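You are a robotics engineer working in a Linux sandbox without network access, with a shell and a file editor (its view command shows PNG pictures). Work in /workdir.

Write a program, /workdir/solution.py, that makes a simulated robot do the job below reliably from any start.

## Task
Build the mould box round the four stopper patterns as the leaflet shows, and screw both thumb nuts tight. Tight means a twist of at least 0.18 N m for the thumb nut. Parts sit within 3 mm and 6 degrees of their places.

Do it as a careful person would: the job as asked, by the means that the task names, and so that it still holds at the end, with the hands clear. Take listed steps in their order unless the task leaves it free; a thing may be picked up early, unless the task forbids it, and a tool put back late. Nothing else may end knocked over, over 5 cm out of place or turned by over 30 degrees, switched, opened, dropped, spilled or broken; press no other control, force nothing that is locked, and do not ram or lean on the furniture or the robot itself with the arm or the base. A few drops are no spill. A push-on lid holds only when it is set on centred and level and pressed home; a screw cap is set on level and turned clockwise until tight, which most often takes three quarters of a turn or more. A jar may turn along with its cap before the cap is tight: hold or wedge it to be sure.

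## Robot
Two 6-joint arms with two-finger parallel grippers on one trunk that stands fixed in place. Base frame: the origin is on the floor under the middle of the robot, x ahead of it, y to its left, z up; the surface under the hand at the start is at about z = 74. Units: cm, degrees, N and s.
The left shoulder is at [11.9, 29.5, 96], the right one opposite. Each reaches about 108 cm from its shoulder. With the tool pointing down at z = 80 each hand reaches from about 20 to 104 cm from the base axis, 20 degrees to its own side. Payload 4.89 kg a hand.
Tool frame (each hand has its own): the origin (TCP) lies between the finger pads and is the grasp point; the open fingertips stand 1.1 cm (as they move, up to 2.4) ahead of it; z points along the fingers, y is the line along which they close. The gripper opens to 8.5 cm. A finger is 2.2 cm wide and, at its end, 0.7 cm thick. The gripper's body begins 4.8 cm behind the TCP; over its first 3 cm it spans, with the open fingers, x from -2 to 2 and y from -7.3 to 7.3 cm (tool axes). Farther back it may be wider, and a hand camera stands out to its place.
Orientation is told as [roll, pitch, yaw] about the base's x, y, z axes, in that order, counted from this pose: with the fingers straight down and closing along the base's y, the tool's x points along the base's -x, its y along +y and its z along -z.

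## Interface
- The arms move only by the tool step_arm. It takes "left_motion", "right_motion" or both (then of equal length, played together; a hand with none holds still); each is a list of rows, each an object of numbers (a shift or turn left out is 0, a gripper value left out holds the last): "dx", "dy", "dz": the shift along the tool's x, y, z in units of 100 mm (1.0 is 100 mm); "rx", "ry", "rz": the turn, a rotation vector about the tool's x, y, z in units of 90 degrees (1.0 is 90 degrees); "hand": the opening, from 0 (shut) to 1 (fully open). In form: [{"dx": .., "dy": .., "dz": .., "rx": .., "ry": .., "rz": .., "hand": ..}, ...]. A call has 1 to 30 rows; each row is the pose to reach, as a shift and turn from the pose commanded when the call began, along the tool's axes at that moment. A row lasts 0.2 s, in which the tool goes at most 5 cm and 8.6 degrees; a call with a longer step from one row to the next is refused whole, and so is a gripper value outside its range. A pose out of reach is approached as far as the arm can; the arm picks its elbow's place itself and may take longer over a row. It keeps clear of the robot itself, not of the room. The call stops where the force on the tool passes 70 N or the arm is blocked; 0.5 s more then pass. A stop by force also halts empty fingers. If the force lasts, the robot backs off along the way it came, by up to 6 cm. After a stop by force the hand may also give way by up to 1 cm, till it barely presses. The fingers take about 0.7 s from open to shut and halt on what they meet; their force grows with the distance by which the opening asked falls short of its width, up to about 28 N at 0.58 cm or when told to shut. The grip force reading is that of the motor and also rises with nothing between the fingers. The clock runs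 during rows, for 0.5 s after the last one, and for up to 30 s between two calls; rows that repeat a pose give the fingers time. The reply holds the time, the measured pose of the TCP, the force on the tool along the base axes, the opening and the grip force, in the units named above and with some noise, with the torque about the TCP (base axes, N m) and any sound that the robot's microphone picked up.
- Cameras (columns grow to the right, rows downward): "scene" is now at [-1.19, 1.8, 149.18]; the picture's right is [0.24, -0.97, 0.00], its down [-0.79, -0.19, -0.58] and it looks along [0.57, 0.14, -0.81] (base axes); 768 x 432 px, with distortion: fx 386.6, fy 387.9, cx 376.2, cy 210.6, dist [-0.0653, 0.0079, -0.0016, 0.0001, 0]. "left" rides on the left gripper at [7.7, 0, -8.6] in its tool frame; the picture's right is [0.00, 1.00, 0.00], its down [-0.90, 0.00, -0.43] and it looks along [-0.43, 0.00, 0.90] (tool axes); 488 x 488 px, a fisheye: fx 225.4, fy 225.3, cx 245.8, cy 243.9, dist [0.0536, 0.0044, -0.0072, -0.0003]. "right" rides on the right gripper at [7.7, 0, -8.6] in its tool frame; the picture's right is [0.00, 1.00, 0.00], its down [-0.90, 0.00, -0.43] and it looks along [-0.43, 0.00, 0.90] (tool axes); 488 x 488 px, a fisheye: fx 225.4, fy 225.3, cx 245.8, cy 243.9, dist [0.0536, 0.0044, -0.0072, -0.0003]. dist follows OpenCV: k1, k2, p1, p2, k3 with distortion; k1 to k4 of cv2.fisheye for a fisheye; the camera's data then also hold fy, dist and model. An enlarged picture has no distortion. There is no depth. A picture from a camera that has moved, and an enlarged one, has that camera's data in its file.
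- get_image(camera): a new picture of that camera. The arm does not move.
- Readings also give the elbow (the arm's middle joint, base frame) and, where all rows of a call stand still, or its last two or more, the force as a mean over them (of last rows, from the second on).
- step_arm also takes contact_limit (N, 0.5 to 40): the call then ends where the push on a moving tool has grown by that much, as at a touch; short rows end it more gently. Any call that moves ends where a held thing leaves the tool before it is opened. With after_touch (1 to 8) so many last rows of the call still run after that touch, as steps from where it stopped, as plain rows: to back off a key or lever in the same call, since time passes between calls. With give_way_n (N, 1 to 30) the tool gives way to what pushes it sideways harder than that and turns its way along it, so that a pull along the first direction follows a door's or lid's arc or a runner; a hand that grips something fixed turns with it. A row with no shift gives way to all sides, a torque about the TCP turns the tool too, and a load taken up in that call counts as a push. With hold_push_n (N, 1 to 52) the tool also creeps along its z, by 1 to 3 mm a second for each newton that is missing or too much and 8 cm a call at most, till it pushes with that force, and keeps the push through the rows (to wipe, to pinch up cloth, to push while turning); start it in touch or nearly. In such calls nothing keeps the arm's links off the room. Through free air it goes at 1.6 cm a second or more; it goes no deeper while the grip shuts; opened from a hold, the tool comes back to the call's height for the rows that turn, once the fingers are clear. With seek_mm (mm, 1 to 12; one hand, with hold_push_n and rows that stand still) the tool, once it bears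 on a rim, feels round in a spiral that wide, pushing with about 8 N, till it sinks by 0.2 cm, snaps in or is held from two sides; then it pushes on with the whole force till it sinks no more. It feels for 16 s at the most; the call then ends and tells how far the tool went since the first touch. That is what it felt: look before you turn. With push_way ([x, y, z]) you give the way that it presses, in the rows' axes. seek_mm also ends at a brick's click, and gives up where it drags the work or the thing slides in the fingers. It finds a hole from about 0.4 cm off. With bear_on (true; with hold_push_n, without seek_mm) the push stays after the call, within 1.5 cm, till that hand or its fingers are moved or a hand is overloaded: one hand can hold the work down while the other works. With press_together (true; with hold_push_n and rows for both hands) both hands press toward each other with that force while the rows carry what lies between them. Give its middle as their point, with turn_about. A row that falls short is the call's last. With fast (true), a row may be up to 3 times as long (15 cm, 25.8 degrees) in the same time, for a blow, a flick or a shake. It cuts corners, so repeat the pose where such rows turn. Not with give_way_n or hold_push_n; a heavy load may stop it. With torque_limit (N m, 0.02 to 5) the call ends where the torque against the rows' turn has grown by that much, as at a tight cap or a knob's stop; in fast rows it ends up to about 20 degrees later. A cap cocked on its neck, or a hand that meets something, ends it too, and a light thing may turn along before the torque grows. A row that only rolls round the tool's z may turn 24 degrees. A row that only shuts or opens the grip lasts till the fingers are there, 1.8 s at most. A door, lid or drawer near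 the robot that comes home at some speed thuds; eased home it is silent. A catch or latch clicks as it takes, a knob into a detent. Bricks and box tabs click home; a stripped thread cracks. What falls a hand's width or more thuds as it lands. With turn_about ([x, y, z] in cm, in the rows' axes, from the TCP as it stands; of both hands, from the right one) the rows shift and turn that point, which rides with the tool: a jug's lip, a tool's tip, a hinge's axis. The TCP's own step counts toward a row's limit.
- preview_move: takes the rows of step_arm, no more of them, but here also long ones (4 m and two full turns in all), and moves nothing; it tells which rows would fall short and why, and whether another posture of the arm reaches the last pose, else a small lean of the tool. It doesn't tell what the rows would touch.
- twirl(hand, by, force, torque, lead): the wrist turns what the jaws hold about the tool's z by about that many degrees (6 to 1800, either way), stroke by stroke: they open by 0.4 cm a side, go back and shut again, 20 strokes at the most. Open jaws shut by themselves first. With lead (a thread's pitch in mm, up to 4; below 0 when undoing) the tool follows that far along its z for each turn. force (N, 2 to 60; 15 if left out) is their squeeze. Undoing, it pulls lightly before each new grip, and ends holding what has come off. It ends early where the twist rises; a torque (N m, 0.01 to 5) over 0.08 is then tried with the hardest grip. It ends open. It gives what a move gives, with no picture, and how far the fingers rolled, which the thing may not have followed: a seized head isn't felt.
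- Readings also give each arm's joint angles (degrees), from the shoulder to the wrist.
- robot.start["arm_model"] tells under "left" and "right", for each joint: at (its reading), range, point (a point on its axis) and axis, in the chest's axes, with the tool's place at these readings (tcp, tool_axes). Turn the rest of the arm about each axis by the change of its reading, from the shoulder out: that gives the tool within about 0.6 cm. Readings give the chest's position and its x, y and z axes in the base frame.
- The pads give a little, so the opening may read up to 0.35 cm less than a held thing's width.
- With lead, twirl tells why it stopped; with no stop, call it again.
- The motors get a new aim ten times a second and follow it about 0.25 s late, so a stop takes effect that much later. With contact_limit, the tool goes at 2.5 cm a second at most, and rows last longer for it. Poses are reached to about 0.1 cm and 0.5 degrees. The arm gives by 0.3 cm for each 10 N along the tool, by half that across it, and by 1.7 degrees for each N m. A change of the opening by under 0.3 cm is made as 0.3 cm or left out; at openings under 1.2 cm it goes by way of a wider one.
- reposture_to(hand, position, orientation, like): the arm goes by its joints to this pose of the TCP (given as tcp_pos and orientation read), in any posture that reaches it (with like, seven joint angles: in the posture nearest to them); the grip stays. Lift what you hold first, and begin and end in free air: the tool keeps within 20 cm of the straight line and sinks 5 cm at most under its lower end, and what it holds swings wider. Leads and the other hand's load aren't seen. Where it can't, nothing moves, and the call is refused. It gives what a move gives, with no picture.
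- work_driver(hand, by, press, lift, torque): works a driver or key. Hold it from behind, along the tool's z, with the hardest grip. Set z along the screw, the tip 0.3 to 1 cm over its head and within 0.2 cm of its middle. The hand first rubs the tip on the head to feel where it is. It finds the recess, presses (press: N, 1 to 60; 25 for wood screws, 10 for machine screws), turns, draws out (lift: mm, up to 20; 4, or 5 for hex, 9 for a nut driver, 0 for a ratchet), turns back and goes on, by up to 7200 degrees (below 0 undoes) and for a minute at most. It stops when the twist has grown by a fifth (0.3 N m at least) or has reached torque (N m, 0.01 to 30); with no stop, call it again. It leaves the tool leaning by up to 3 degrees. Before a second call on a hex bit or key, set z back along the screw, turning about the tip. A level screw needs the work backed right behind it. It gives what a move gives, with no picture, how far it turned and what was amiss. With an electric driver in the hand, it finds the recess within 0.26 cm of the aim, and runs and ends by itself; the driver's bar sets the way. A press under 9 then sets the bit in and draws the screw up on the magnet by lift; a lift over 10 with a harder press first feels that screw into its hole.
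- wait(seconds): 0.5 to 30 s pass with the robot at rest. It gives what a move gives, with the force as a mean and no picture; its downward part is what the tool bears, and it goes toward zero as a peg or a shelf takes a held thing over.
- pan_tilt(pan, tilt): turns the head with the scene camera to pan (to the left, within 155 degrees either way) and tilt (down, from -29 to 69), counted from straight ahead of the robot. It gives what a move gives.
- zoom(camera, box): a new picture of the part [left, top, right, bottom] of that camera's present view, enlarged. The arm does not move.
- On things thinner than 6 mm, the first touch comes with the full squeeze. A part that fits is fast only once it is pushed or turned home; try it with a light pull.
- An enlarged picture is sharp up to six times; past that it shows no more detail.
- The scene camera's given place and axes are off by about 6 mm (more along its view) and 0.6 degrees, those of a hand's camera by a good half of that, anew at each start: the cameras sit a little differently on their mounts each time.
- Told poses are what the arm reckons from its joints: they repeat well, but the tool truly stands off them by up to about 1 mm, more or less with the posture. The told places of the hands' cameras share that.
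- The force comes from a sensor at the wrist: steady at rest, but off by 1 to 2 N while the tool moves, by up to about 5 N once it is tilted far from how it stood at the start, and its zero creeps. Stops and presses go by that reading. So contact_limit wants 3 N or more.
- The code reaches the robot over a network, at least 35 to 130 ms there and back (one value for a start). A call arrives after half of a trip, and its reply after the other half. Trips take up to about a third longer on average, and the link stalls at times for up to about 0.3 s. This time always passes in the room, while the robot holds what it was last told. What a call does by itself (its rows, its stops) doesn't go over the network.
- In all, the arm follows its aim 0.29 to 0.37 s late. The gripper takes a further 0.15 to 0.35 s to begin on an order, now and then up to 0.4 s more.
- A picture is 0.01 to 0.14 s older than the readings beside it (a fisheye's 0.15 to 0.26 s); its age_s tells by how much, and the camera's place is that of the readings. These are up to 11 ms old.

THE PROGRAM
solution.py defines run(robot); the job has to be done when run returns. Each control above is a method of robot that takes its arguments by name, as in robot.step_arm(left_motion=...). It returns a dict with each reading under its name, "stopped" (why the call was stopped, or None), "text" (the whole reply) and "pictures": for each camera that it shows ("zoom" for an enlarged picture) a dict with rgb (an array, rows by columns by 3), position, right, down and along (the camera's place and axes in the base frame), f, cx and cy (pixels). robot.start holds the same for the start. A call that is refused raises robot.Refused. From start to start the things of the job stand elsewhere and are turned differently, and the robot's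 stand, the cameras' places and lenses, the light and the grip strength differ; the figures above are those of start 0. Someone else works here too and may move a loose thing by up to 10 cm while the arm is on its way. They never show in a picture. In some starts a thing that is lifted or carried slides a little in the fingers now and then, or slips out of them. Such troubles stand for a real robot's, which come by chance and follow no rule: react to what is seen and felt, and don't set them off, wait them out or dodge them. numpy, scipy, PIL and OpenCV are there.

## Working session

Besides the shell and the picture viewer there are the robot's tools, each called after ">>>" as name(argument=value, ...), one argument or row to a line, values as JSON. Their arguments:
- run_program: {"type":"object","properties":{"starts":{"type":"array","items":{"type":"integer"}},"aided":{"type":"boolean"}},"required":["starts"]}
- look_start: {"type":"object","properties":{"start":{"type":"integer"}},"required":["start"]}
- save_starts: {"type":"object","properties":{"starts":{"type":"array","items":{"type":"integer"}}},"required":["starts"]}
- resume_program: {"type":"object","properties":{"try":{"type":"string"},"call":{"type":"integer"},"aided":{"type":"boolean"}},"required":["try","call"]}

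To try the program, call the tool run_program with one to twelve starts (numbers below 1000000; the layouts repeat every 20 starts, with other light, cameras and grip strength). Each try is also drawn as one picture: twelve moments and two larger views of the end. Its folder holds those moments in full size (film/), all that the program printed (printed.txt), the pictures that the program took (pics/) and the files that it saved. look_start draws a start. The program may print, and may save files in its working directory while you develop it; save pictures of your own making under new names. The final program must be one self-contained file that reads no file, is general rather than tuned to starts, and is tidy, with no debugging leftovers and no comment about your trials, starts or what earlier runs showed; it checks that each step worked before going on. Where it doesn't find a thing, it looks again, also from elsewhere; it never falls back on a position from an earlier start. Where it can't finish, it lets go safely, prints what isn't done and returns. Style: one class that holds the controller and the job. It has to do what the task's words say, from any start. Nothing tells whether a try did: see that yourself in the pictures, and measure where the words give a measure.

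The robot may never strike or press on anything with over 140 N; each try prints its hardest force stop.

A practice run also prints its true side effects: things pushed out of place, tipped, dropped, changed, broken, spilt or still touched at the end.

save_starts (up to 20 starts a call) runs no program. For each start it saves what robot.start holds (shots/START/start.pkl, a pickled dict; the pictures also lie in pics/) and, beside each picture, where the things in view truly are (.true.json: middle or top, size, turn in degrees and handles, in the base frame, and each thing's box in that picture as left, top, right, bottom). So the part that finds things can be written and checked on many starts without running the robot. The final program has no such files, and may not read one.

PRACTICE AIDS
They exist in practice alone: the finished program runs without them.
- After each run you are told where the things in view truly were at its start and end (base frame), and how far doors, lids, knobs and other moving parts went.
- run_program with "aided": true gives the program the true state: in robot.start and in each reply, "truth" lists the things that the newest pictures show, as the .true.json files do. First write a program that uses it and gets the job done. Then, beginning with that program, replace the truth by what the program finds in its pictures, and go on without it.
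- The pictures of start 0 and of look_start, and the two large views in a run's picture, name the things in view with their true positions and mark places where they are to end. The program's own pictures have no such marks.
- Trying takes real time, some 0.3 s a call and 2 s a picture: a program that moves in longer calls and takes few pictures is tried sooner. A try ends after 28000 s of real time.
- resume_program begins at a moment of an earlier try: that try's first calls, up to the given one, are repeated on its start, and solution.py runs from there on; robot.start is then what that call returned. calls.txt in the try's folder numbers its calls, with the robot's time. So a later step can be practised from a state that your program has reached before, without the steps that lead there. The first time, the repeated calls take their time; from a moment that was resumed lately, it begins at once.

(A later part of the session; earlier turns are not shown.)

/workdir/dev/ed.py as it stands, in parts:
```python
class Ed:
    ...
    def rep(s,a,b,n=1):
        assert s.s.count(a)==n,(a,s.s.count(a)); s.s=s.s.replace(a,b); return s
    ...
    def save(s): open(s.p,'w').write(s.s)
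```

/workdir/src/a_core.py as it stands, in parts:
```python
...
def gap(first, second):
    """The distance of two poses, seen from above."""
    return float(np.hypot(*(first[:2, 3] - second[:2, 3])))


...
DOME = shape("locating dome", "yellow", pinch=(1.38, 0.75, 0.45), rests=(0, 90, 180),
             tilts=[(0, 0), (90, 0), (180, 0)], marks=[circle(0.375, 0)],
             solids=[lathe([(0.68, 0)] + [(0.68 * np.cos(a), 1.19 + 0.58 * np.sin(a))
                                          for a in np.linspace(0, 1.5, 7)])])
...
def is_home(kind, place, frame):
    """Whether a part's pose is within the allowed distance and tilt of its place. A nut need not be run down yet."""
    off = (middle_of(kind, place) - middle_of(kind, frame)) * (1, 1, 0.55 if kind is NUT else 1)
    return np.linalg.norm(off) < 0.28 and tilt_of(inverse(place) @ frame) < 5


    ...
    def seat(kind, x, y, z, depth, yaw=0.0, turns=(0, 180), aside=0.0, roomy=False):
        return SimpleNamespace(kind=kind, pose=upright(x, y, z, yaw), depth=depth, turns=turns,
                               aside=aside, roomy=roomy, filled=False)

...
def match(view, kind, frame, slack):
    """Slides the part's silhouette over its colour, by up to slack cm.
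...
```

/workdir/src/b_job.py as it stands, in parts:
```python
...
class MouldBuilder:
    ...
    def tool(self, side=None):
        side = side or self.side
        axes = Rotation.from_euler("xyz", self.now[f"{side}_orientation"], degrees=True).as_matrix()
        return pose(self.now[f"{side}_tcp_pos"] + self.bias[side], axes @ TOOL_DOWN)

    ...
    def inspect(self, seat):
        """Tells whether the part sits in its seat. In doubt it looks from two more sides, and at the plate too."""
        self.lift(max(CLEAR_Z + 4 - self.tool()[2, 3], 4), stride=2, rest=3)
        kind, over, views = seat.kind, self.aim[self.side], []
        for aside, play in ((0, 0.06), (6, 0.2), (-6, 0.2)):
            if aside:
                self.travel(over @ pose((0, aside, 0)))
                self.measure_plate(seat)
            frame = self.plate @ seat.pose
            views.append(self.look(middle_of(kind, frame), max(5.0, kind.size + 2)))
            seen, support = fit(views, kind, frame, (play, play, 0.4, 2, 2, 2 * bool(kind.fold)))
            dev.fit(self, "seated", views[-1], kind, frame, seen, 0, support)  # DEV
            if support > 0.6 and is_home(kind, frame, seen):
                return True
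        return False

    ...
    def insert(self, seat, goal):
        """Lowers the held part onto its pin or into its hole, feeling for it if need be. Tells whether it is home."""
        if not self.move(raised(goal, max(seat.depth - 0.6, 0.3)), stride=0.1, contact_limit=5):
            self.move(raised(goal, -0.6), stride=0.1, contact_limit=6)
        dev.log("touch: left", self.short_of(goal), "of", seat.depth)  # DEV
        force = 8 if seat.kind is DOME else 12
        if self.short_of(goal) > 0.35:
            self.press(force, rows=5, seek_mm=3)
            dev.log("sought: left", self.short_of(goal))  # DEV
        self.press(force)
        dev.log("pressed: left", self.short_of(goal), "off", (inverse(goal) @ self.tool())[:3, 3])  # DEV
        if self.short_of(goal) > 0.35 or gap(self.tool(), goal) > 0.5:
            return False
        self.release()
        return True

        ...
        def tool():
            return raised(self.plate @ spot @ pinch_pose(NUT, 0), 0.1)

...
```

```bash
cd /workdir && sed -n 335,700p src/a_core.py
```

```text
                           yaw=np.degrees(heading) + twist, joints=np.array([wrist, wrist - 10 * link, forearm]))


def reachable(side, tool):
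    arm = posture(side, tool)
    return arm.reach > 1.0 and arm.roll > 8


def strain(side, tool):
    """A cost that rises as the arm nears its limits or reaches across to the other side."""
    arm = posture(side, tool)
    return (2 * ramp(arm.reach, 8, 1) + ramp(arm.roll, 60, 8) + 0.2 * ramp(arm.roll, 175, 60)
            + 3 * ramp(tool[1, 3] * SIDES[side], 0, -45))


def crowding(room):
    """A cost that rises as the room round the hand shrinks."""
    return float(np.interp(room, (-3, 0, 0.4, 1.0, 2.0), (60, 25, 8, 1.5, 0)))


def pinching(room):
    """The like for the room round the pads, where that is known exactly."""
    return float(np.interp(room, (-1, -0.1, 0, 0.1, 0.25, 0.6), (80, 30, 14, 7, 2, 0)))


def pulled_in(side, tool):
    """The pose, shifted toward the shoulder as far as the arm's reach calls for."""
    inward = np.array([6.0, 42.0 * SIDES[side], tool[2, 3]]) - tool[:3, 3]
    for _ in range(4):
        short = 0.9 - posture(side, tool).reach
        if short < 0.01 or np.linalg.norm(inward) < 50:
            break
        tool = pose(short * inward / np.linalg.norm(inward)) @ tool
    return tool


def between(side, start, goal, stride=4.0):
    """Poses from start to goal, a row apart, that keep the wrist's roll within its range."""
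    yaws = [posture(side, tool).yaw for tool in (start, goal)]
    swings = [turn_vector(turn((0, 0, -yaw)) @ tool[:3, :3] @ TOOL_DOWN) for yaw, tool in zip(yaws, (start, goal))]
    shift, swing = goal[:3, 3] - start[:3, 3], swings[1] - swings[0]
    count = int(max(np.linalg.norm(shift) / stride, np.hypot(yaws[1] - yaws[0], np.linalg.norm(swing)) / 7.8)) + 1
    return [pose(start[:3, 3] + share * shift, turn((0, 0, yaws[0] + share * (yaws[1] - yaws[0])))
                 @ turn(swings[0] + share * swing) @ TOOL_DOWN) for share in np.arange(1, count + 1) / count]


def route(side, start, goal, z, back):
    """Poses that go up to the level z, across (back cm nearer to the robot) and down to the goal."""
    high = [raised(tool, max(z - tool[2, 3], 0)) for tool in (start, goal)]
    near = [pose((-np.clip(tool[0, 3] - 60, 0, back), 0, 0)) @ tool for tool in high]
    corners = [start, high[0], near[0], near[1], high[1], goal]
    return [pulled_in(side, tool) for first, second in zip(corners, corners[1:])
            if second is goal or not np.allclose(first, second) for tool in between(side, first, second)]


# ---------------------------------------------------------------------- grips


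def pinch_pose(kind, slant, pitch=0.0, aside=0.0):
    """The tool's pose in the frame of a part that it grips.

    Both are tipped about the closing line: the part by pitch, and the tool by slant. A slanting
    hand grips near the pads' lower corner, and a part on its side is gripped well off its foot."""
    corner = 0.7 * np.clip(slant / 30, -1, 1)
    waist = max(kind.waist, 1.1) if 45 < abs(pitch) < 135 else kind.waist
    pad = np.array([corner + aside, 0, tip_reach(kind.width) - kind.bite])
    return hand_pose((0, 0, waist), 0, pitch + slant) @ pose(-pad)


def edge_pinch(kind):
    """The tool's pose in the frame of a flat part that it grips by its long edges, near one end."""
    place = (min(kind.half[0] - 0.7, 5.0), tip_reach(kind.height) - kind.half[1] + 0.05, kind.height / 2)
    return pose(place, turn((90, 0, 0)))


def fingertips(opening):
    return rectangle(1.1, opening / 2 + 0.7, tip_reach(opening))


def grasp_of(width, cost=0.0, **others):
    """A way to take hold of a part, which is as wide as that between the fingers.

    spin turns the part's frame so that the fingers close along its y, or along its z if they take it
    edgewise. The part is tipped by pitch and the tool by slant. steps counts how often the part has to be
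    laid down before it can be brought upright. A rough grasp only serves to get the part into the open,
    with the tool set off by shift along its y. With a way, the part is not lifted but dragged that far."""
    return SimpleNamespace(**{"width": width, "cost": cost, "opening": width + GAPE, "spin": pose(), "edgewise": False,
                              "pitch": 0, "slant": 0, "steps": 0, "rough": False, "shift": 0, "way": None, **others})


def grasps(kind, frame):
    """The ways to grip a part squarely where it rests, the handiest first."""
    found = []
    for spin in spins(kind):
        up = (frame @ spin)[2, :3]
        if kind.flat and up[1] > 0.993:
            found.append(grasp_of(kind.height, 12, spin=spin, edgewise=True, steps=1))
        if abs(up[1]) < (0.75 if kind.flat else 0.14):
            pitch = np.degrees(np.arctan2(-up[0], up[2]))
            for slant in range(-45, 46, 15):
                steps = int((abs(wrap(pitch + slant)) + 38) // 90)
                found.append(grasp_of(kind.width, 12 * steps + abs(slant) / 10 + 10 * up[1] ** 2,
                                      spin=spin, slant=slant, pitch=pitch, steps=steps))
    return sorted(found, key=lambda grasp: grasp.cost)


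def pinch_lines(kind):
    """The lines through a part along which flat pads hold it, as middle, direction and length (own frame)."""
    centre, sizes = np.array([0, 0, kind.height / 2]), np.r_[2 * kind.half, kind.height]
    if not kind.ends_alike:
        lines = [(kind.waist * UP, spin[:3, 1], kind.width) for spin in spins(kind)]
        return lines + [(centre, way * UP, kind.height) for way in (-1, 1) if kind is not FUNNEL]
    lines = []
    for axis in np.flatnonzero(sizes < WIDE_OPEN - 1):
        spans = (sizes / 2 - 0.4) * (np.arange(3) != axis) * (sizes > 2.9)
        for offset in product(*(np.linspace(-span, span, 2 * min(int(np.ceil(span / 1.4)), 6) + 1) for span in spans)):
            lines += [(centre + offset, way * np.eye(3)[axis], sizes[axis]) for way in (-1, 1)]
    return lines


def lays(kind, grip):
    """How a held part may be turned to rest on the table, with the tool pointing down more or less."""
    def askew(rest):
        tool = rest @ inverse(grip)
        return tool[2, 2] + 0.3 * abs(tool[2, 1])

    rests = [min((turned(kind, (tilt, 0, 0)) @ spin for spin in spins(kind)), key=askew) for tilt in kind.rests]
    return [rest for rest in rests if askew(rest) < -0.54]


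def rough_grasps(kind, frame):
    """All sorts of ways to get the pads on a part that lies awkwardly, each with its pinch, the surest first."""
    found = []
    for (point, line, width), slant in product(pinch_lines(kind), range(-45, 46, 15)):
        closing, point = frame[:3, :3] @ line, carry(frame, point)
        if abs(closing[2]) > 0.75:
            continue
        ahead = turn(slant * closing) @ (closing[2] * closing - UP) / np.sqrt(1 - closing[2] ** 2)
        axes = np.c_[np.cross(closing, ahead), closing, ahead]
        if not lays(kind, inverse(pose(point, axes)) @ frame):
            continue
        lopsided = np.linalg.norm(point - middle_of(kind, frame)) / 4
        for aside, (bite, risk) in product((0, -0.7, 0.7), ((1.0, 0), (0.5, 1), (0.15, 4), (0, 9))):
            tool = pose(point, axes) @ pose((aside, 0, bite - tip_reach(width)))
            if carry(tool, fingertips(width))[:, 2].min() > TABLE - 0.02:
                cost = abs(slant) / 15 + 6 * closing[2] ** 2 + lopsided + 2 * abs(aside) + risk
                found += [(grasp_of(width, cost + tight, opening=width + gape, shift=shift, rough=True),
                           inverse(frame) @ tool)
                          for gape, shift, tight in ((1.2, 0, 0), (0.55, 0, 2), (0.75, 0.22, 3), (0.75, -0.22, 3))]
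    return sorted(found, key=lambda option: option[0].cost)


def pressing_poses(kind, frame):
    """The tool's two poses with the fingertips on the upper face of a wall, where it will not tip it."""
    normal = frame[:3, 1] * np.sign(frame[2, 1])
    slope = np.hypot(*normal[:2])
    down = turn((0, 0, yaw_of(frame) + 90))[:, 0] if slope < 0.06 else normal * (1, 1, 0) / slope
    out = (slope > 0.06) * (0.3 * ((carry(frame, kind.corners) - middle_of(kind, frame)) @ down).max() + 1.1)
    tips = middle_of(kind, frame) + out * down + UP * (0.205 - max(out - 1.1, 0) * slope) / normal[2]
    return [hand_pose(tips + tip_reach(2) * UP, np.degrees(np.arctan2(down[1], down[0])) + yaw) for yaw in (0, 180)]


def squared(kind, frame):
    """The pose that a part takes between the pads: turned about its waist till its y is level, if it nearly is."""
    if abs(frame[2, 1]) > 0.14:
        return frame
    waist = carry(frame, (0, 0, kind.waist))
    swing = turn(np.degrees(frame[2, 1]) * np.cross(UP, frame[:3, 1]))
    return pose(waist, swing) @ pose(-waist) @ frame


def is_aloft(kind, frame):
    """Whether a part rests on the plate or on something else as high."""
    return heights(kind, frame).min() > TABLE + 1.5


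def gripping_pose(kind, frame, grasp, pinch):
    """The part's pose as it is gripped and the tool's, with the fingertips kept off what the part lies on."""
    if grasp.rough:
        return frame, frame @ pinch @ pose((0, grasp.shift, 0))
    frame = (levelled if grasp.edgewise else squared)(kind, frame @ grasp.spin)
    ground = heights(kind, frame).min() if is_aloft(kind, frame) else TABLE
    sunk = ground + (0.05 if grasp.edgewise else 0.15) - carry(frame @ pinch, fingertips(grasp.width))[:, 2].min()
    return frame, raised(frame @ pinch, max(sunk, 0))


def off_table(tool, opening):
    """The tool's pose, raised as far as it takes to keep its fingertips out of the table and its body well off it."""
    tips, body = (carry(tool, points)[:, 2].min() for points in (fingertips(opening), np.vstack(HAND_BODY)))
    return raised(tool, max(TABLE - tips, TABLE + 1.25 - body, 0))


def drawn_back(tool, distance):
    """The tool drawn off a part, as near to straight up as its fingers allow."""
    way = UP - tool[2, 1] * tool[:3, 1]
    return pose(distance * way / way[2]) @ tool


def meeting(kind, giver, taker, grip):
    """Where two slanting hands meet to pass on a flat part that the giver holds by its edges.

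    Gives the giver's pose, and the taker's in the frame of the held part."""
    options = []
    for flip, roll, yaw in product((0, 180), (-45, 45), range(0, 360, 15)):
        side_up = turned(kind, (flip, 0, 0))
        pinch = side_up @ pose((min(edge_pinch(kind)[0, 3] - 4.6, 0), 0, 0)) @ pinch_pose(kind, 0)
        frame = upright(58, 0, TABLE + 28, yaw) @ pose(axes=turn((roll, 0, 0))) @ side_up
        tools = {giver: frame @ inverse(grip), taker: frame @ pinch}
        if all(tool[2, 2] < -0.5 and tool[1, 2] * SIDES[side] < -0.45 and reachable(side, tool)
               for side, tool in tools.items()):
            options.append((sum(strain(side, tool) for side, tool in tools.items()), tools[giver], pinch))
    if not options:
        raise RuntimeError(f"the hands cannot pass the {kind.name} on")
    return min(options, key=lambda option: option[0])[1:]


def slide_spread(kind):
    """How far a part may have slid in the fingers. A dome is too small to tell its depth and tilt by."""
    return np.array((0.05, 0.1, 0.3, 1.5, 1.5, 0) if kind is DOME else (0.3, 0.2, 0.3, 5, 5, 0.5))


def threading(kind, depth):
    """The poses, in its seat's frame, by which a wall enters its two slots one end after the other."""
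    half, poses = kind.half[0], []
    for inward, first, second in ((0.15, 0.45, 1.5), (0.15, -0.6, 0.45), (-0.04, -0.6, 0.45),
                                  (-0.1, -0.6, -0.3), (0, -0.9, -0.9)):
        slope = np.degrees(np.arcsin((second - first) / (2 * half)))
        poses.append(pose((inward - half, 0, depth + first), turn((0, -slope, 0))) @ pose((half, 0, 0)))
    return poses


# ---------------------------------------------------------------------- pictures


def ramp(value, start, end):
    return np.clip((value - start) / (end - start), 0, 1)


def table_tone(rgb):
    """The table's log colour in a picture, or None where little of the table shows."""
    log = np.log(cv2.blur(rgb, (5, 5))[::4, ::4] + 6.0).reshape(-1, 3)
    red, blue = log[:, 0] - log[:, 1], log[:, 2] - log[:, 1]
    brown = (red > 0.06) & (red < 0.45) & (blue < -0.06) & (blue > -0.4) & (log[:, 1] > 3.7)
    brown &= np.abs(red + blue) < 0.14
    if brown.mean() < 0.25:
        return None
    return np.array([np.median(channel[brown]) for channel in (red, blue, log[:, 1])])


def roughness(image):
    return np.sqrt(np.maximum(cv2.blur(image * image, (5, 5)) - cv2.blur(image, (5, 5)) ** 2, 0))


def dip(view, image):
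    """How far each pixel lies below what is round it, for spots as small as the parts."""
    size = int(np.clip(4.5 * view.focal / max(view.told[2, 3] - TABLE - 8, 8), 15, 400))
    return cv2.morphologyEx(image, cv2.MORPH_BLACKHAT, np.ones((size, size), np.uint8))


def colour_score(view, colour):
    """How well each pixel has the colour, from 0 to 1, judged against the table's tone."""
    if colour not in view.scores:
        red, blue, light = view.tones
        warmth, edge = red - blue, red - 0.32 + 0.17 * blue
        view.scores[colour] = {
            "red": lambda: ramp(red, 0.4, 0.65) * ramp(blue, -0.55, -0.35) * ramp(blue, 0.3, 0.15),
            "green": lambda: ramp(red, -0.05, -0.3) * ramp(blue, -0.05, -0.2),
            "blue": lambda: ramp(blue, 0.2, 0.36) * ramp(red, 0.1, -0.05),
            "orange": lambda: ramp(edge, -0.08, 0.02) * ramp(blue, -0.25, -0.45),
            "yellow": lambda: ramp(edge, 0.04, -0.04) * ramp(red, -0.25, -0.1) * np.maximum(
                ramp(blue, -0.45, -0.7), ramp(blue, -0.2, -0.3) * ramp(light, 0.65, 0.8)),
            "black": lambda: (ramp(np.hypot(red, blue), 0.5, 0.35)
                              * np.maximum(ramp(light, -0.45, -0.8), ramp(warmth, 0.2, 0.1) * ramp(light, 0.25, 0.05))
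                              * ramp(dip(view, cv2.blur(light + 1.5 * warmth, (3, 3))), 0.3, 0.6)),
            "white": lambda: (ramp(np.hypot(red, blue), 0.24, 0.14) * ramp(light, -0.5, -0.25)),
            "table": lambda: (ramp(warmth, 0.08, 0.14) * ramp(warmth, 0.62, 0.54)
                              * ramp(np.abs(red + blue), 0.12, 0.08)
                              * ramp(light, -0.9, -0.7) * ramp(light, 0.5, 0.4) * ramp(roughness(light), 0.13, 0.08)),
        }[colour]().astype(np.float32)
    return view.scores[colour]


def project(view, points):
    local = carry(view.sight, points)
    return view.focal * local[..., :2] / np.maximum(local[..., 2:], 1.0) + view.centre


def point_at(view, pixel, z):
    """Where a pixel's ray meets the level z."""
    camera = inverse(view.sight)
    ray = camera[:3, :3] @ np.r_[(np.asarray(pixel) - view.centre) / view.focal, 1.0]
    return camera[:3, 3] + ray * (z - camera[2, 3]) / min(ray[2], -1e-3)


def paint(mask, outlines):
    for outline in outlines:
        hull = cv2.convexHull(np.clip(outline, -2e4, 2e4).astype(np.float32))
        cv2.fillConvexPoly(mask, np.round(hull[:, 0] * 16).astype(np.int32), 1, shift=4)
    return mask


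def cover(view, solids):
    """The pixels that the solids (base frame) cover, with a small rim."""
    outlines = [project(view, solid) for solid in solids if carry(view.sight, solid)[:, 2].min() > 1]
    rim = 2 * int(1.5 + view.focal / 300) + 1
    return cv2.dilate(paint(np.zeros(view.free.shape, np.uint8), outlines), np.ones((rim, rim)))


def hide(view, solids):
    """The view with the solids masked out as well."""
    return SimpleNamespace(**{**vars(view), "free": view.free * (1 - cover(view, solids))})


def hide_nearer(view, solids, point):
    """The view with those of the solids masked out that may stand in front of a point."""
    eye = inverse(view.sight)[:3, 3]
    return hide(view, [solid for solid in solids if solid[:, 2].max() > point[2] - 0.3
                       and np.linalg.norm(solid - eye, axis=1).min() < np.linalg.norm(point - eye)])


def pick_pixels(image, pixels):
    pixels = np.asarray(pixels, np.float32)
    return cv2.remap(image, pixels[..., 0], pixels[..., 1], cv2.INTER_LINEAR)


def match(view, kind, frame, slack):
    """Slides the part's silhouette over its colour, by up to slack cm.

    Gives how well it fills the silhouette and no more (1 at best) and the shifted pose,
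    or None where too little of the place shows."""
    middle = middle_of(kind, frame)
    depth = carry(view.sight, middle)[2]
    if depth < 4:
        return None
    shrink = min(1.0, min(16, 30 / slack) * depth / view.focal)
    per_cm = shrink * view.focal / depth
    outlines = [project(view, carry(frame, solid)) * shrink for solid in kind.solids]
    rim, room = int(0.45 * per_cm + 1.5), int(slack * per_cm + 1)
    low = np.floor(np.vstack(outlines).min(0)) - rim - 1
    size = (np.ceil(np.vstack(outlines).max(0)) + rim + 2 - low).astype(int)
    if size.max() > 1500 or (low + size < 0).any() or (low > shrink * np.array(view.free.shape[::-1])).any():
        return None
    inside = paint(np.zeros(size[::-1], np.uint8), [outline - low for outline in outlines])
    around = cv2.dilate(inside, cv2.getStructuringElement(cv2.MORPH_ELLIPSE, (2 * rim + 1,) * 2)) - inside
    warp = np.array([[shrink, 0, room - low[0]], [0, shrink, room - low[1]]])
    score, free = (cv2.warpAffine(image, warp, tuple(int(n) for n in size + 2 * room))
                   for image in (colour_score(view, kind.colour), view.free))
    means, shown = [], []
    for region in (inside.astype(np.float32), around.astype(np.float32)):
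        seen = cv2.matchTemplate(free, region, cv2.TM_CCORR)
        means.append(cv2.matchTemplate(score * free, region, cv2.TM_CCORR) / np.maximum(seen, 1))
        shown.append(seen / region.sum())
    if shown[0][room, room] < 0.55 or shown[1][room, room] < 0.25:
        return None
    quality = np.where((shown[0] > 0.5) & (shown[1] > 0.2), means[0] - 1.8 * means[1], -1)
    row, column = np.unravel_index(quality.argmax(), quality.shape)
    pixel = project(view, middle) + np.array([column - room, row - room]) / shrink
    return float(quality.max()), pose(point_at(view, pixel, middle[2]) - middle) @ frame


def along_loop(loop, flat, spacing):
    """Evenly spread points of a closed line and the normals of its picture there."""
    ahead = np.roll(flat, -1, 0) - flat
    length = np.linalg.norm(ahead, axis=1) + 1e-9
    marks = np.arange(spacing / 2, min(length.sum(), 6000), spacing)
    starts = np.cumsum(length) - length
```

```bash
cd /workdir && cat dev/rv.py; cat dev/ed.py; cat dev/t31.py; grep -h "fit seated" runs/01[4-9]_*/log.txt runs/020_*/log.txt | python -c "
import sys,re,collections,numpy as np
d=collections.defaultdict(list)
for l in sys.stdin:
    m=re.match(r'\s*fit seated #\d+ (.+?) \[.*sup (\S+)',l); d[m[1]].append(float(m[2]))
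for k,v in d.items(): print(k,len(v),np.histogram(v,[0,.3,.4,.5,.6,.65,.7,.75,.8,.9,1.01])[0])
"
```

```text
import sys,pickle,time,glob,json; sys.path[:0]=['src','dev']
from a_core import *
import a_core
from mont import mont
np.set_printoptions(precision=2,suppress=True,linewidth=200)
KINDS={k.name:k for k in LOOSE_KINDS+[PLATE]}
import os
RECAL=pickle.load(open('dev/recal.pkl','rb')) if os.path.exists('dev/recal.pkl') else {}
def records(run):
    d=sorted(glob.glob(f'runs/{run}*'),key=len)[0]; R={r['n']:r for r in pickle.load(open(d+'/views.pkl','rb'))}
    for r in R.values(): r['dir']=d
    return R
def view(R,n,last=True):
    r=R[n]; rgb=cv2.imread(r['dir']+'/raw/%03d.jpg'%n)[...,::-1].copy()
    corr=[q for q in R.values() if q['side']==r['side']][-1]['correction'] if last else r['correction']
    corr=RECAL.get((r['dir'],r['side']),corr)
    v=make_view({**r['pic'],'rgb':rgb},r['tone'],r['opening'],corr); v.n=n; v.side=r['side']; v.fits=r.get('fits',[]); return v
def draw(v,kind,T,im=None,col=(0,255,255)):
    im=(255*(v.rgb/255.)**.75).astype(np.uint8) if im is None else im
    p,n,o=trace(v,kind,T)
    for u in project(v,carry(T,p)):
        if 0<=u[0]<im.shape[1]-1 and 0<=u[1]<im.shape[0]-1: im[int(round(u[1])),int(round(u[0]))]=col
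    return im
def classes(v):
    out=np.zeros(v.rgb.shape,np.float32)
    for c,col in dict(table=(90,60,40),white=(255,255,255),black=(255,0,255),red=(255,0,0),green=(0,255,0),blue=(0,0,255),yellow=(255,255,0),orange=(255,128,0)).items():
        s=colour_score(v,c)[...,None]; out=out*(1-s)+s*np.array(col)
    return (out*(0.3+0.7*v.free[...,None])).astype(np.uint8)
class _D:
    verbose=False
    def log(s,*a):
        if s.verbose: print(*[np.round(x,2) if isinstance(x,(float,np.ndarray)) else x for x in a])
a_core.dev=_D()
KINDS.update({k.name:k for k in WALLS})
def survey_of(run):
    R=records(run); V=[view(R,n) for n in range(1,25)]
    d=R[1]['dir']; l=[x for x in open(d+'/log.txt') if x.startswith('survey')][0].split()
    x,y=eval(l[2]); return R,V,upright(x,y,74,float(l[3]))
def search_of(run,n):
    R=records(run+'/' if False else run); s=R[n]['search']; V=[view(R,m) for m in s['views']]
    for v,f in zip(V,s['free']): v.raw_free=v.free; v.free=np.unpackbits(f)[:v.free.size].reshape(v.free.shape).astype(np.float32)
    low=np.unpackbits(s['low'])[:len(MAP_X)*len(MAP_Y)].reshape(len(MAP_X),-1)>0
    return V,KINDS[s['kind']],low,s
def crop(v,point,r,im=None,size=300):
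    im=(255*(v.rgb/255.)**.75).astype(np.uint8) if im is None else im
    c=project(v,np.array(point,float)); h=r*v.focal/max(carry(v.sight,np.array(point,float))[2],4)
    k=size/(2*h); return cv2.warpAffine(im,np.array([[k,0,size/2-k*c[0]],[0,k,size/2-k*c[1]]]),(size,size),flags=cv2.INTER_CUBIC)
def show(ims,cols=4,size=300):
    from PIL import Image
    mont([Image.fromarray(i) for i in ims],'view/a.png',cols=cols,size=size)
class Ed:
    def __init__(s,p): s.p=p; s.s=open(p).read()
    def rep(s,a,b,n=1):
        assert s.s.count(a)==n,(a,s.s.count(a)); s.s=s.s.replace(a,b); return s
    def between(s,a,b,new):
        i=s.s.index(a); j=s.s.index(b,i); s.s=s.s[:i]+new+s.s[j:]; return s
    def save(s): open(s.p,'w').write(s.s)
"""plan offline on recorded searches"""
from t28 import *
import types
src=open('src/a_core.py').read()+open('src/b_job.py').read()+open('src/dev.py').read()
M=types.ModuleType('m'); exec(compile(src,'all','exec'),M.__dict__)
class Out:
    def write(s,t): sys.stdout.write(t if not t.startswith('   rest') else '')
    def flush(s): pass
M.dev.log=lambda *a: a[0]!='   rest' and print(*[M.dev.fmt(x) for x in a])
MK={k.name:k for k in M.LOOSE_KINDS+[M.PLATE,M.STUDS,M.RACK,*M.WALLS]}
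def builder(c,plate,known,side='left'):
    b=M.MouldBuilder.__new__(M.MouldBuilder); b.side=side; b.plate=plate; b.height=c['height']; b.failed_grips=[]; b.held=None
    b.stands=[(M.RACK,T) for k,T in known if k.name=="rack"]+[(M.STAND,T) for n,T in c["parts"] if n=="clamp bar"]; b.parts=[]
    order=[None]*4; 
    for k,T in known:
        L=inverse(plate)@T
        if 'pattern' in k.name and abs(L[1,3])<.1 and abs(L[2,3]-1.8)<.1: order[int(np.argmin(np.abs(np.array(RING_X)-L[0,3])))]=k.colour
    rest=[x for x in PATTERNS if x not in order]; order=[o or rest.pop(0) for o in order]
    b.steps=M.leaflet(order); b.seats=sum(b.steps,[])
    for k,T in known:
        if k.name in('rack','studs','base plate'): continue
        h=[s for s in b.seats if s.kind.name==k.name and is_home(k,plate@s.pose,T)]
        if h: h[0].filled=True
        else: b.parts.append(SimpleNamespace(kind=MK[k.name],pose=T))
    return b
if __name__=='__main__':
    ims=[]
    for a in sys.argv[1:]:
        run,n=a.split(':'); run='013_start'+run if '_' not in run else run; n=int(n)
        f=f'/tmp/reloc_{run}_{n}.pkl'
        if not os.path.exists(f):
            V,k,s,c,known,F=relocate(run,n); pickle.dump(F,open(f,'wb'))
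        V,k,low,s=search_of(run,n); c=cached(run); known=known_of(s,c); F=pickle.load(open(f,'rb'))
        b=builder(c,s['plate'],known); part=SimpleNamespace(kind=MK[k.name],pose=F[0].pose); b.parts.append(part)
        seats=[x for x in b.seats if x.kind is part.kind and not x.filled]
        print('##',a,k.name,round(F[0].score,2),'tilt',round(tilt_of(part.pose)),end=' '); t=time.time()
        try: p=b.choose(seats,[part])
        except RuntimeError as e: print(e); p=None
        print('   %.1fs'%(time.time()-t))
        for v in (V[0],V[2]):
            im=(255*(v.rgb/255.)**.75).astype(np.uint8); im=np.ascontiguousarray(im); draw(v,k,part.pose,im)
            if p:
                _,T=M.gripping_pose(part.kind,part.pose,p.grasp,p.pinch)
                for T2,col in [(T,(255,0,255))]+([(pose(p.grasp.way)@T,(0,255,0))] if p.grasp.way is not None else []):
                    for sol in M.finger_solids(p.grasp.opening)[0::3]:
                        u=project(v,carry(T2,sol)); cv2.polylines(im,[u[4:].astype(np.int32)],True,col,2); cv2.polylines(im,[cv2.convexHull(u.astype(np.int32))],True,col,1)
            ims.append(crop(v,middle_of(k,part.pose),k.size+5+6*bool(p and p.grasp.way is not None),im))
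    show(ims,6,250)
drum pattern 50 [ 0  0  0  0  0  0  0  0 16 34]
pointed pattern 53 [ 0  0  0  0  0  1  2  0 16 34]
faceted pattern 48 [ 0  0  0  0  0  0  0  0  2 46]
ball pattern 52 [ 0  0  0  0  0  0  0  1 14 37]
locating dome 218 [ 20  11   4   1   1   0   0   0   0 181]
corner post 166 [  0   0   0   0   0   0   0   0  19 147]
long wall 79 [ 0  0  0  0  0  0  0  0 10 69]
short wall 76 [ 0  0  0  0  0  0  0  1 30 45]
thumb nut 166 [  2   3   0   1   0   0   0   0  10 150]
funnel 33 [ 0  0  3  0  0  0  0  1  0 29]
clamp bar 32 [ 0  0  0  0  0  0  1  2 18 11]
```

```bash
cd /workdir && python - <<'E'
import sys; sys.path.insert(0,'dev')
from ed import Ed
Ed('src/b_job.py').rep("if support > 0.6 and is_home(kind, frame, seen):","if support > (0.8 if kind is DOME else 0.6) and is_home(kind, frame, seen):").rep("""        force = 8 if seat.kind is DOME else 12
""","""        force, play = (8, 0.3) if seat.kind is DOME else (12, 0.5)
""").rep("gap(self.tool(), goal) > 0.5:","gap(self.tool(), goal) > play:").save()
E
time python dev/t31.py 020_start2013:116 020_start2015:142 020_start2017:194; for s in 2013 2015 2017; do grep -E "TROUBLE|END|^plan|located" runs/020_start$s/log.txt | tail -14 | cut -c1-200; echo; done
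```

```text
## 020_start2013:116 locating dome 0.94 tilt 167 plan locating dome left [71.95,1.,76.67] pitch 167.33 slant -30 edge False steps 1 room -0.15 cost 47.91 direct False
   4.9s
## 020_start2015:142 locating dome 0.99 tilt 180 plan locating dome left [51.69,9.31,76.76] pitch -180.00 slant -45 edge False steps 1 room -0.15 cost 49.25 direct False
   8.1s
## 020_start2017:194 locating dome 0.89 tilt 180 plan locating dome left [68.68,23.11,76.71] pitch -180.00 slant 45 edge False steps 1 room -0.15 cost 49.26 direct False
   9.6s
TROUBLE RuntimeError('the left hand met something')
located locating dome [127, 128, 129, 130] [71.98,0.97,76.52] tilt 180.00 yaw 9.84 scores 0.90 0.18
located locating dome [131, 132, 133, 134] [72.01,1.01,76.78] tilt 166.78 yaw -9.49 scores 0.96 0.05
plan locating dome left [72.01,1.01,76.78] pitch 167.44 slant -30 edge False steps 1 room -0.15 cost 47.94 direct False
TROUBLE RuntimeError('the left hand met something')
located locating dome [136, 137, 138, 139] [71.95,1.05,76.55] tilt 180.00 yaw -0.14 scores 0.82 0.22
located locating dome [140, 141, 142, 143] [72.,1.02,76.73] tilt 166.01 yaw -6.22 scores 0.94 0.05
plan locating dome left [72.,1.02,76.73] pitch 166.24 slant -30 edge False steps 1 room -0.15 cost 52.86 direct False
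TROUBLE RuntimeError('the left hand met something')
located locating dome [146, 147, 148, 149] [71.98,1.02,76.52] tilt 180.00 yaw 0.96 scores 0.85 0.34
located locating dome [150, 151, 152, 153] [72.,1.02,76.72] tilt 166.08 yaw -1.01 scores 0.97 0.05
plan locating dome left [72.,1.02,76.72] pitch 167.99 slant -30 edge False steps 1 room -0.15 cost 53.05 direct False
TROUBLE RuntimeError('the left hand met something')
END filled 6 calls 401 real 924.31 sim 803.60

TROUBLE RuntimeError('the left hand met something')
located locating dome [135, 136, 137, 138] [51.72,9.31,76.69] tilt 180.00 yaw -7.87 scores 0.90 0.25
located locating dome [139, 140, 141, 142] [51.69,9.31,76.76] tilt 180.00 yaw -9.30 scores 0.98 0.05
plan locating dome left [51.69,9.31,76.76] pitch -180.00 slant -45 edge False steps 1 room -0.15 cost 49.29 direct False
TROUBLE RuntimeError('the left hand met something')
located locating dome [144, 145, 146, 147] [51.71,9.32,76.68] tilt 180.00 yaw -9.03 scores 0.91 0.19
located locating dome [148, 149, 150, 151] [51.67,9.31,76.76] tilt 180.00 yaw 2.40 scores 1.01 0.00
plan locating dome left [51.67,9.31,76.76] pitch -180.00 slant -45 edge False steps 1 room -0.15 cost 49.30 direct False
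TROUBLE RuntimeError('the left hand met something')
located locating dome [153, 154, 155, 156] [51.71,9.31,76.68] tilt 180.00 yaw -0.58 scores 0.92 0.29
located locating dome [157, 158, 159, 160] [51.68,9.31,76.74] tilt 180.00 yaw 0.11 scores 1.01 0.05
plan locating dome left [51.68,9.31,76.74] pitch -180.00 slant 45 edge False steps 1 room -0.15 cost 49.34 direct False
TROUBLE RuntimeError('the left hand met something')
END filled 6 calls 425 real 1057.80 sim 886.10

TROUBLE RuntimeError('the left hand met something')
located locating dome [187, 188, 189, 190] [68.67,23.1,76.73] tilt 180.00 yaw -6.41 scores 0.86 0.52 0.17
located locating dome [191, 192, 193, 194] [68.66,23.11,76.73] tilt 177.40 yaw 1.79 scores 0.84 0.05
plan locating dome left [68.66,23.11,76.73] pitch -177.82 slant -45 edge False steps 1 room -0.15 cost 49.31 direct False
TROUBLE RuntimeError('the left hand met something')
located locating dome [196, 197, 198, 199] [68.68,23.11,76.69] tilt 180.00 yaw 1.05 scores 0.86 0.54 0.18
located locating dome [200, 201, 202, 203] [68.69,23.11,76.76] tilt 180.00 yaw -4.02 scores 0.92
plan locating dome left [68.69,23.11,76.76] pitch -180.00 slant 45 edge False steps 1 room -0.15 cost 49.32 direct False
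TROUBLE RuntimeError('the left hand met something')
located locating dome [205, 206, 207, 208] [68.71,23.12,76.71] tilt 180.00 yaw -4.27 scores 0.83 0.48 0.00
located locating dome [209, 210, 211, 212] [68.7,23.1,76.78] tilt 180.00 yaw -5.35 scores 0.92 0.00
plan locating dome left [68.7,23.1,76.78] pitch -180.00 slant 45 edge False steps 1 room -0.15 cost 49.32 direct False
TROUBLE RuntimeError('the left hand met something')
END filled 7 calls 587 real 1504.14 sim 1197.60

real	0m55.593s
user	1m19.239s
sys	0m1.745s
```

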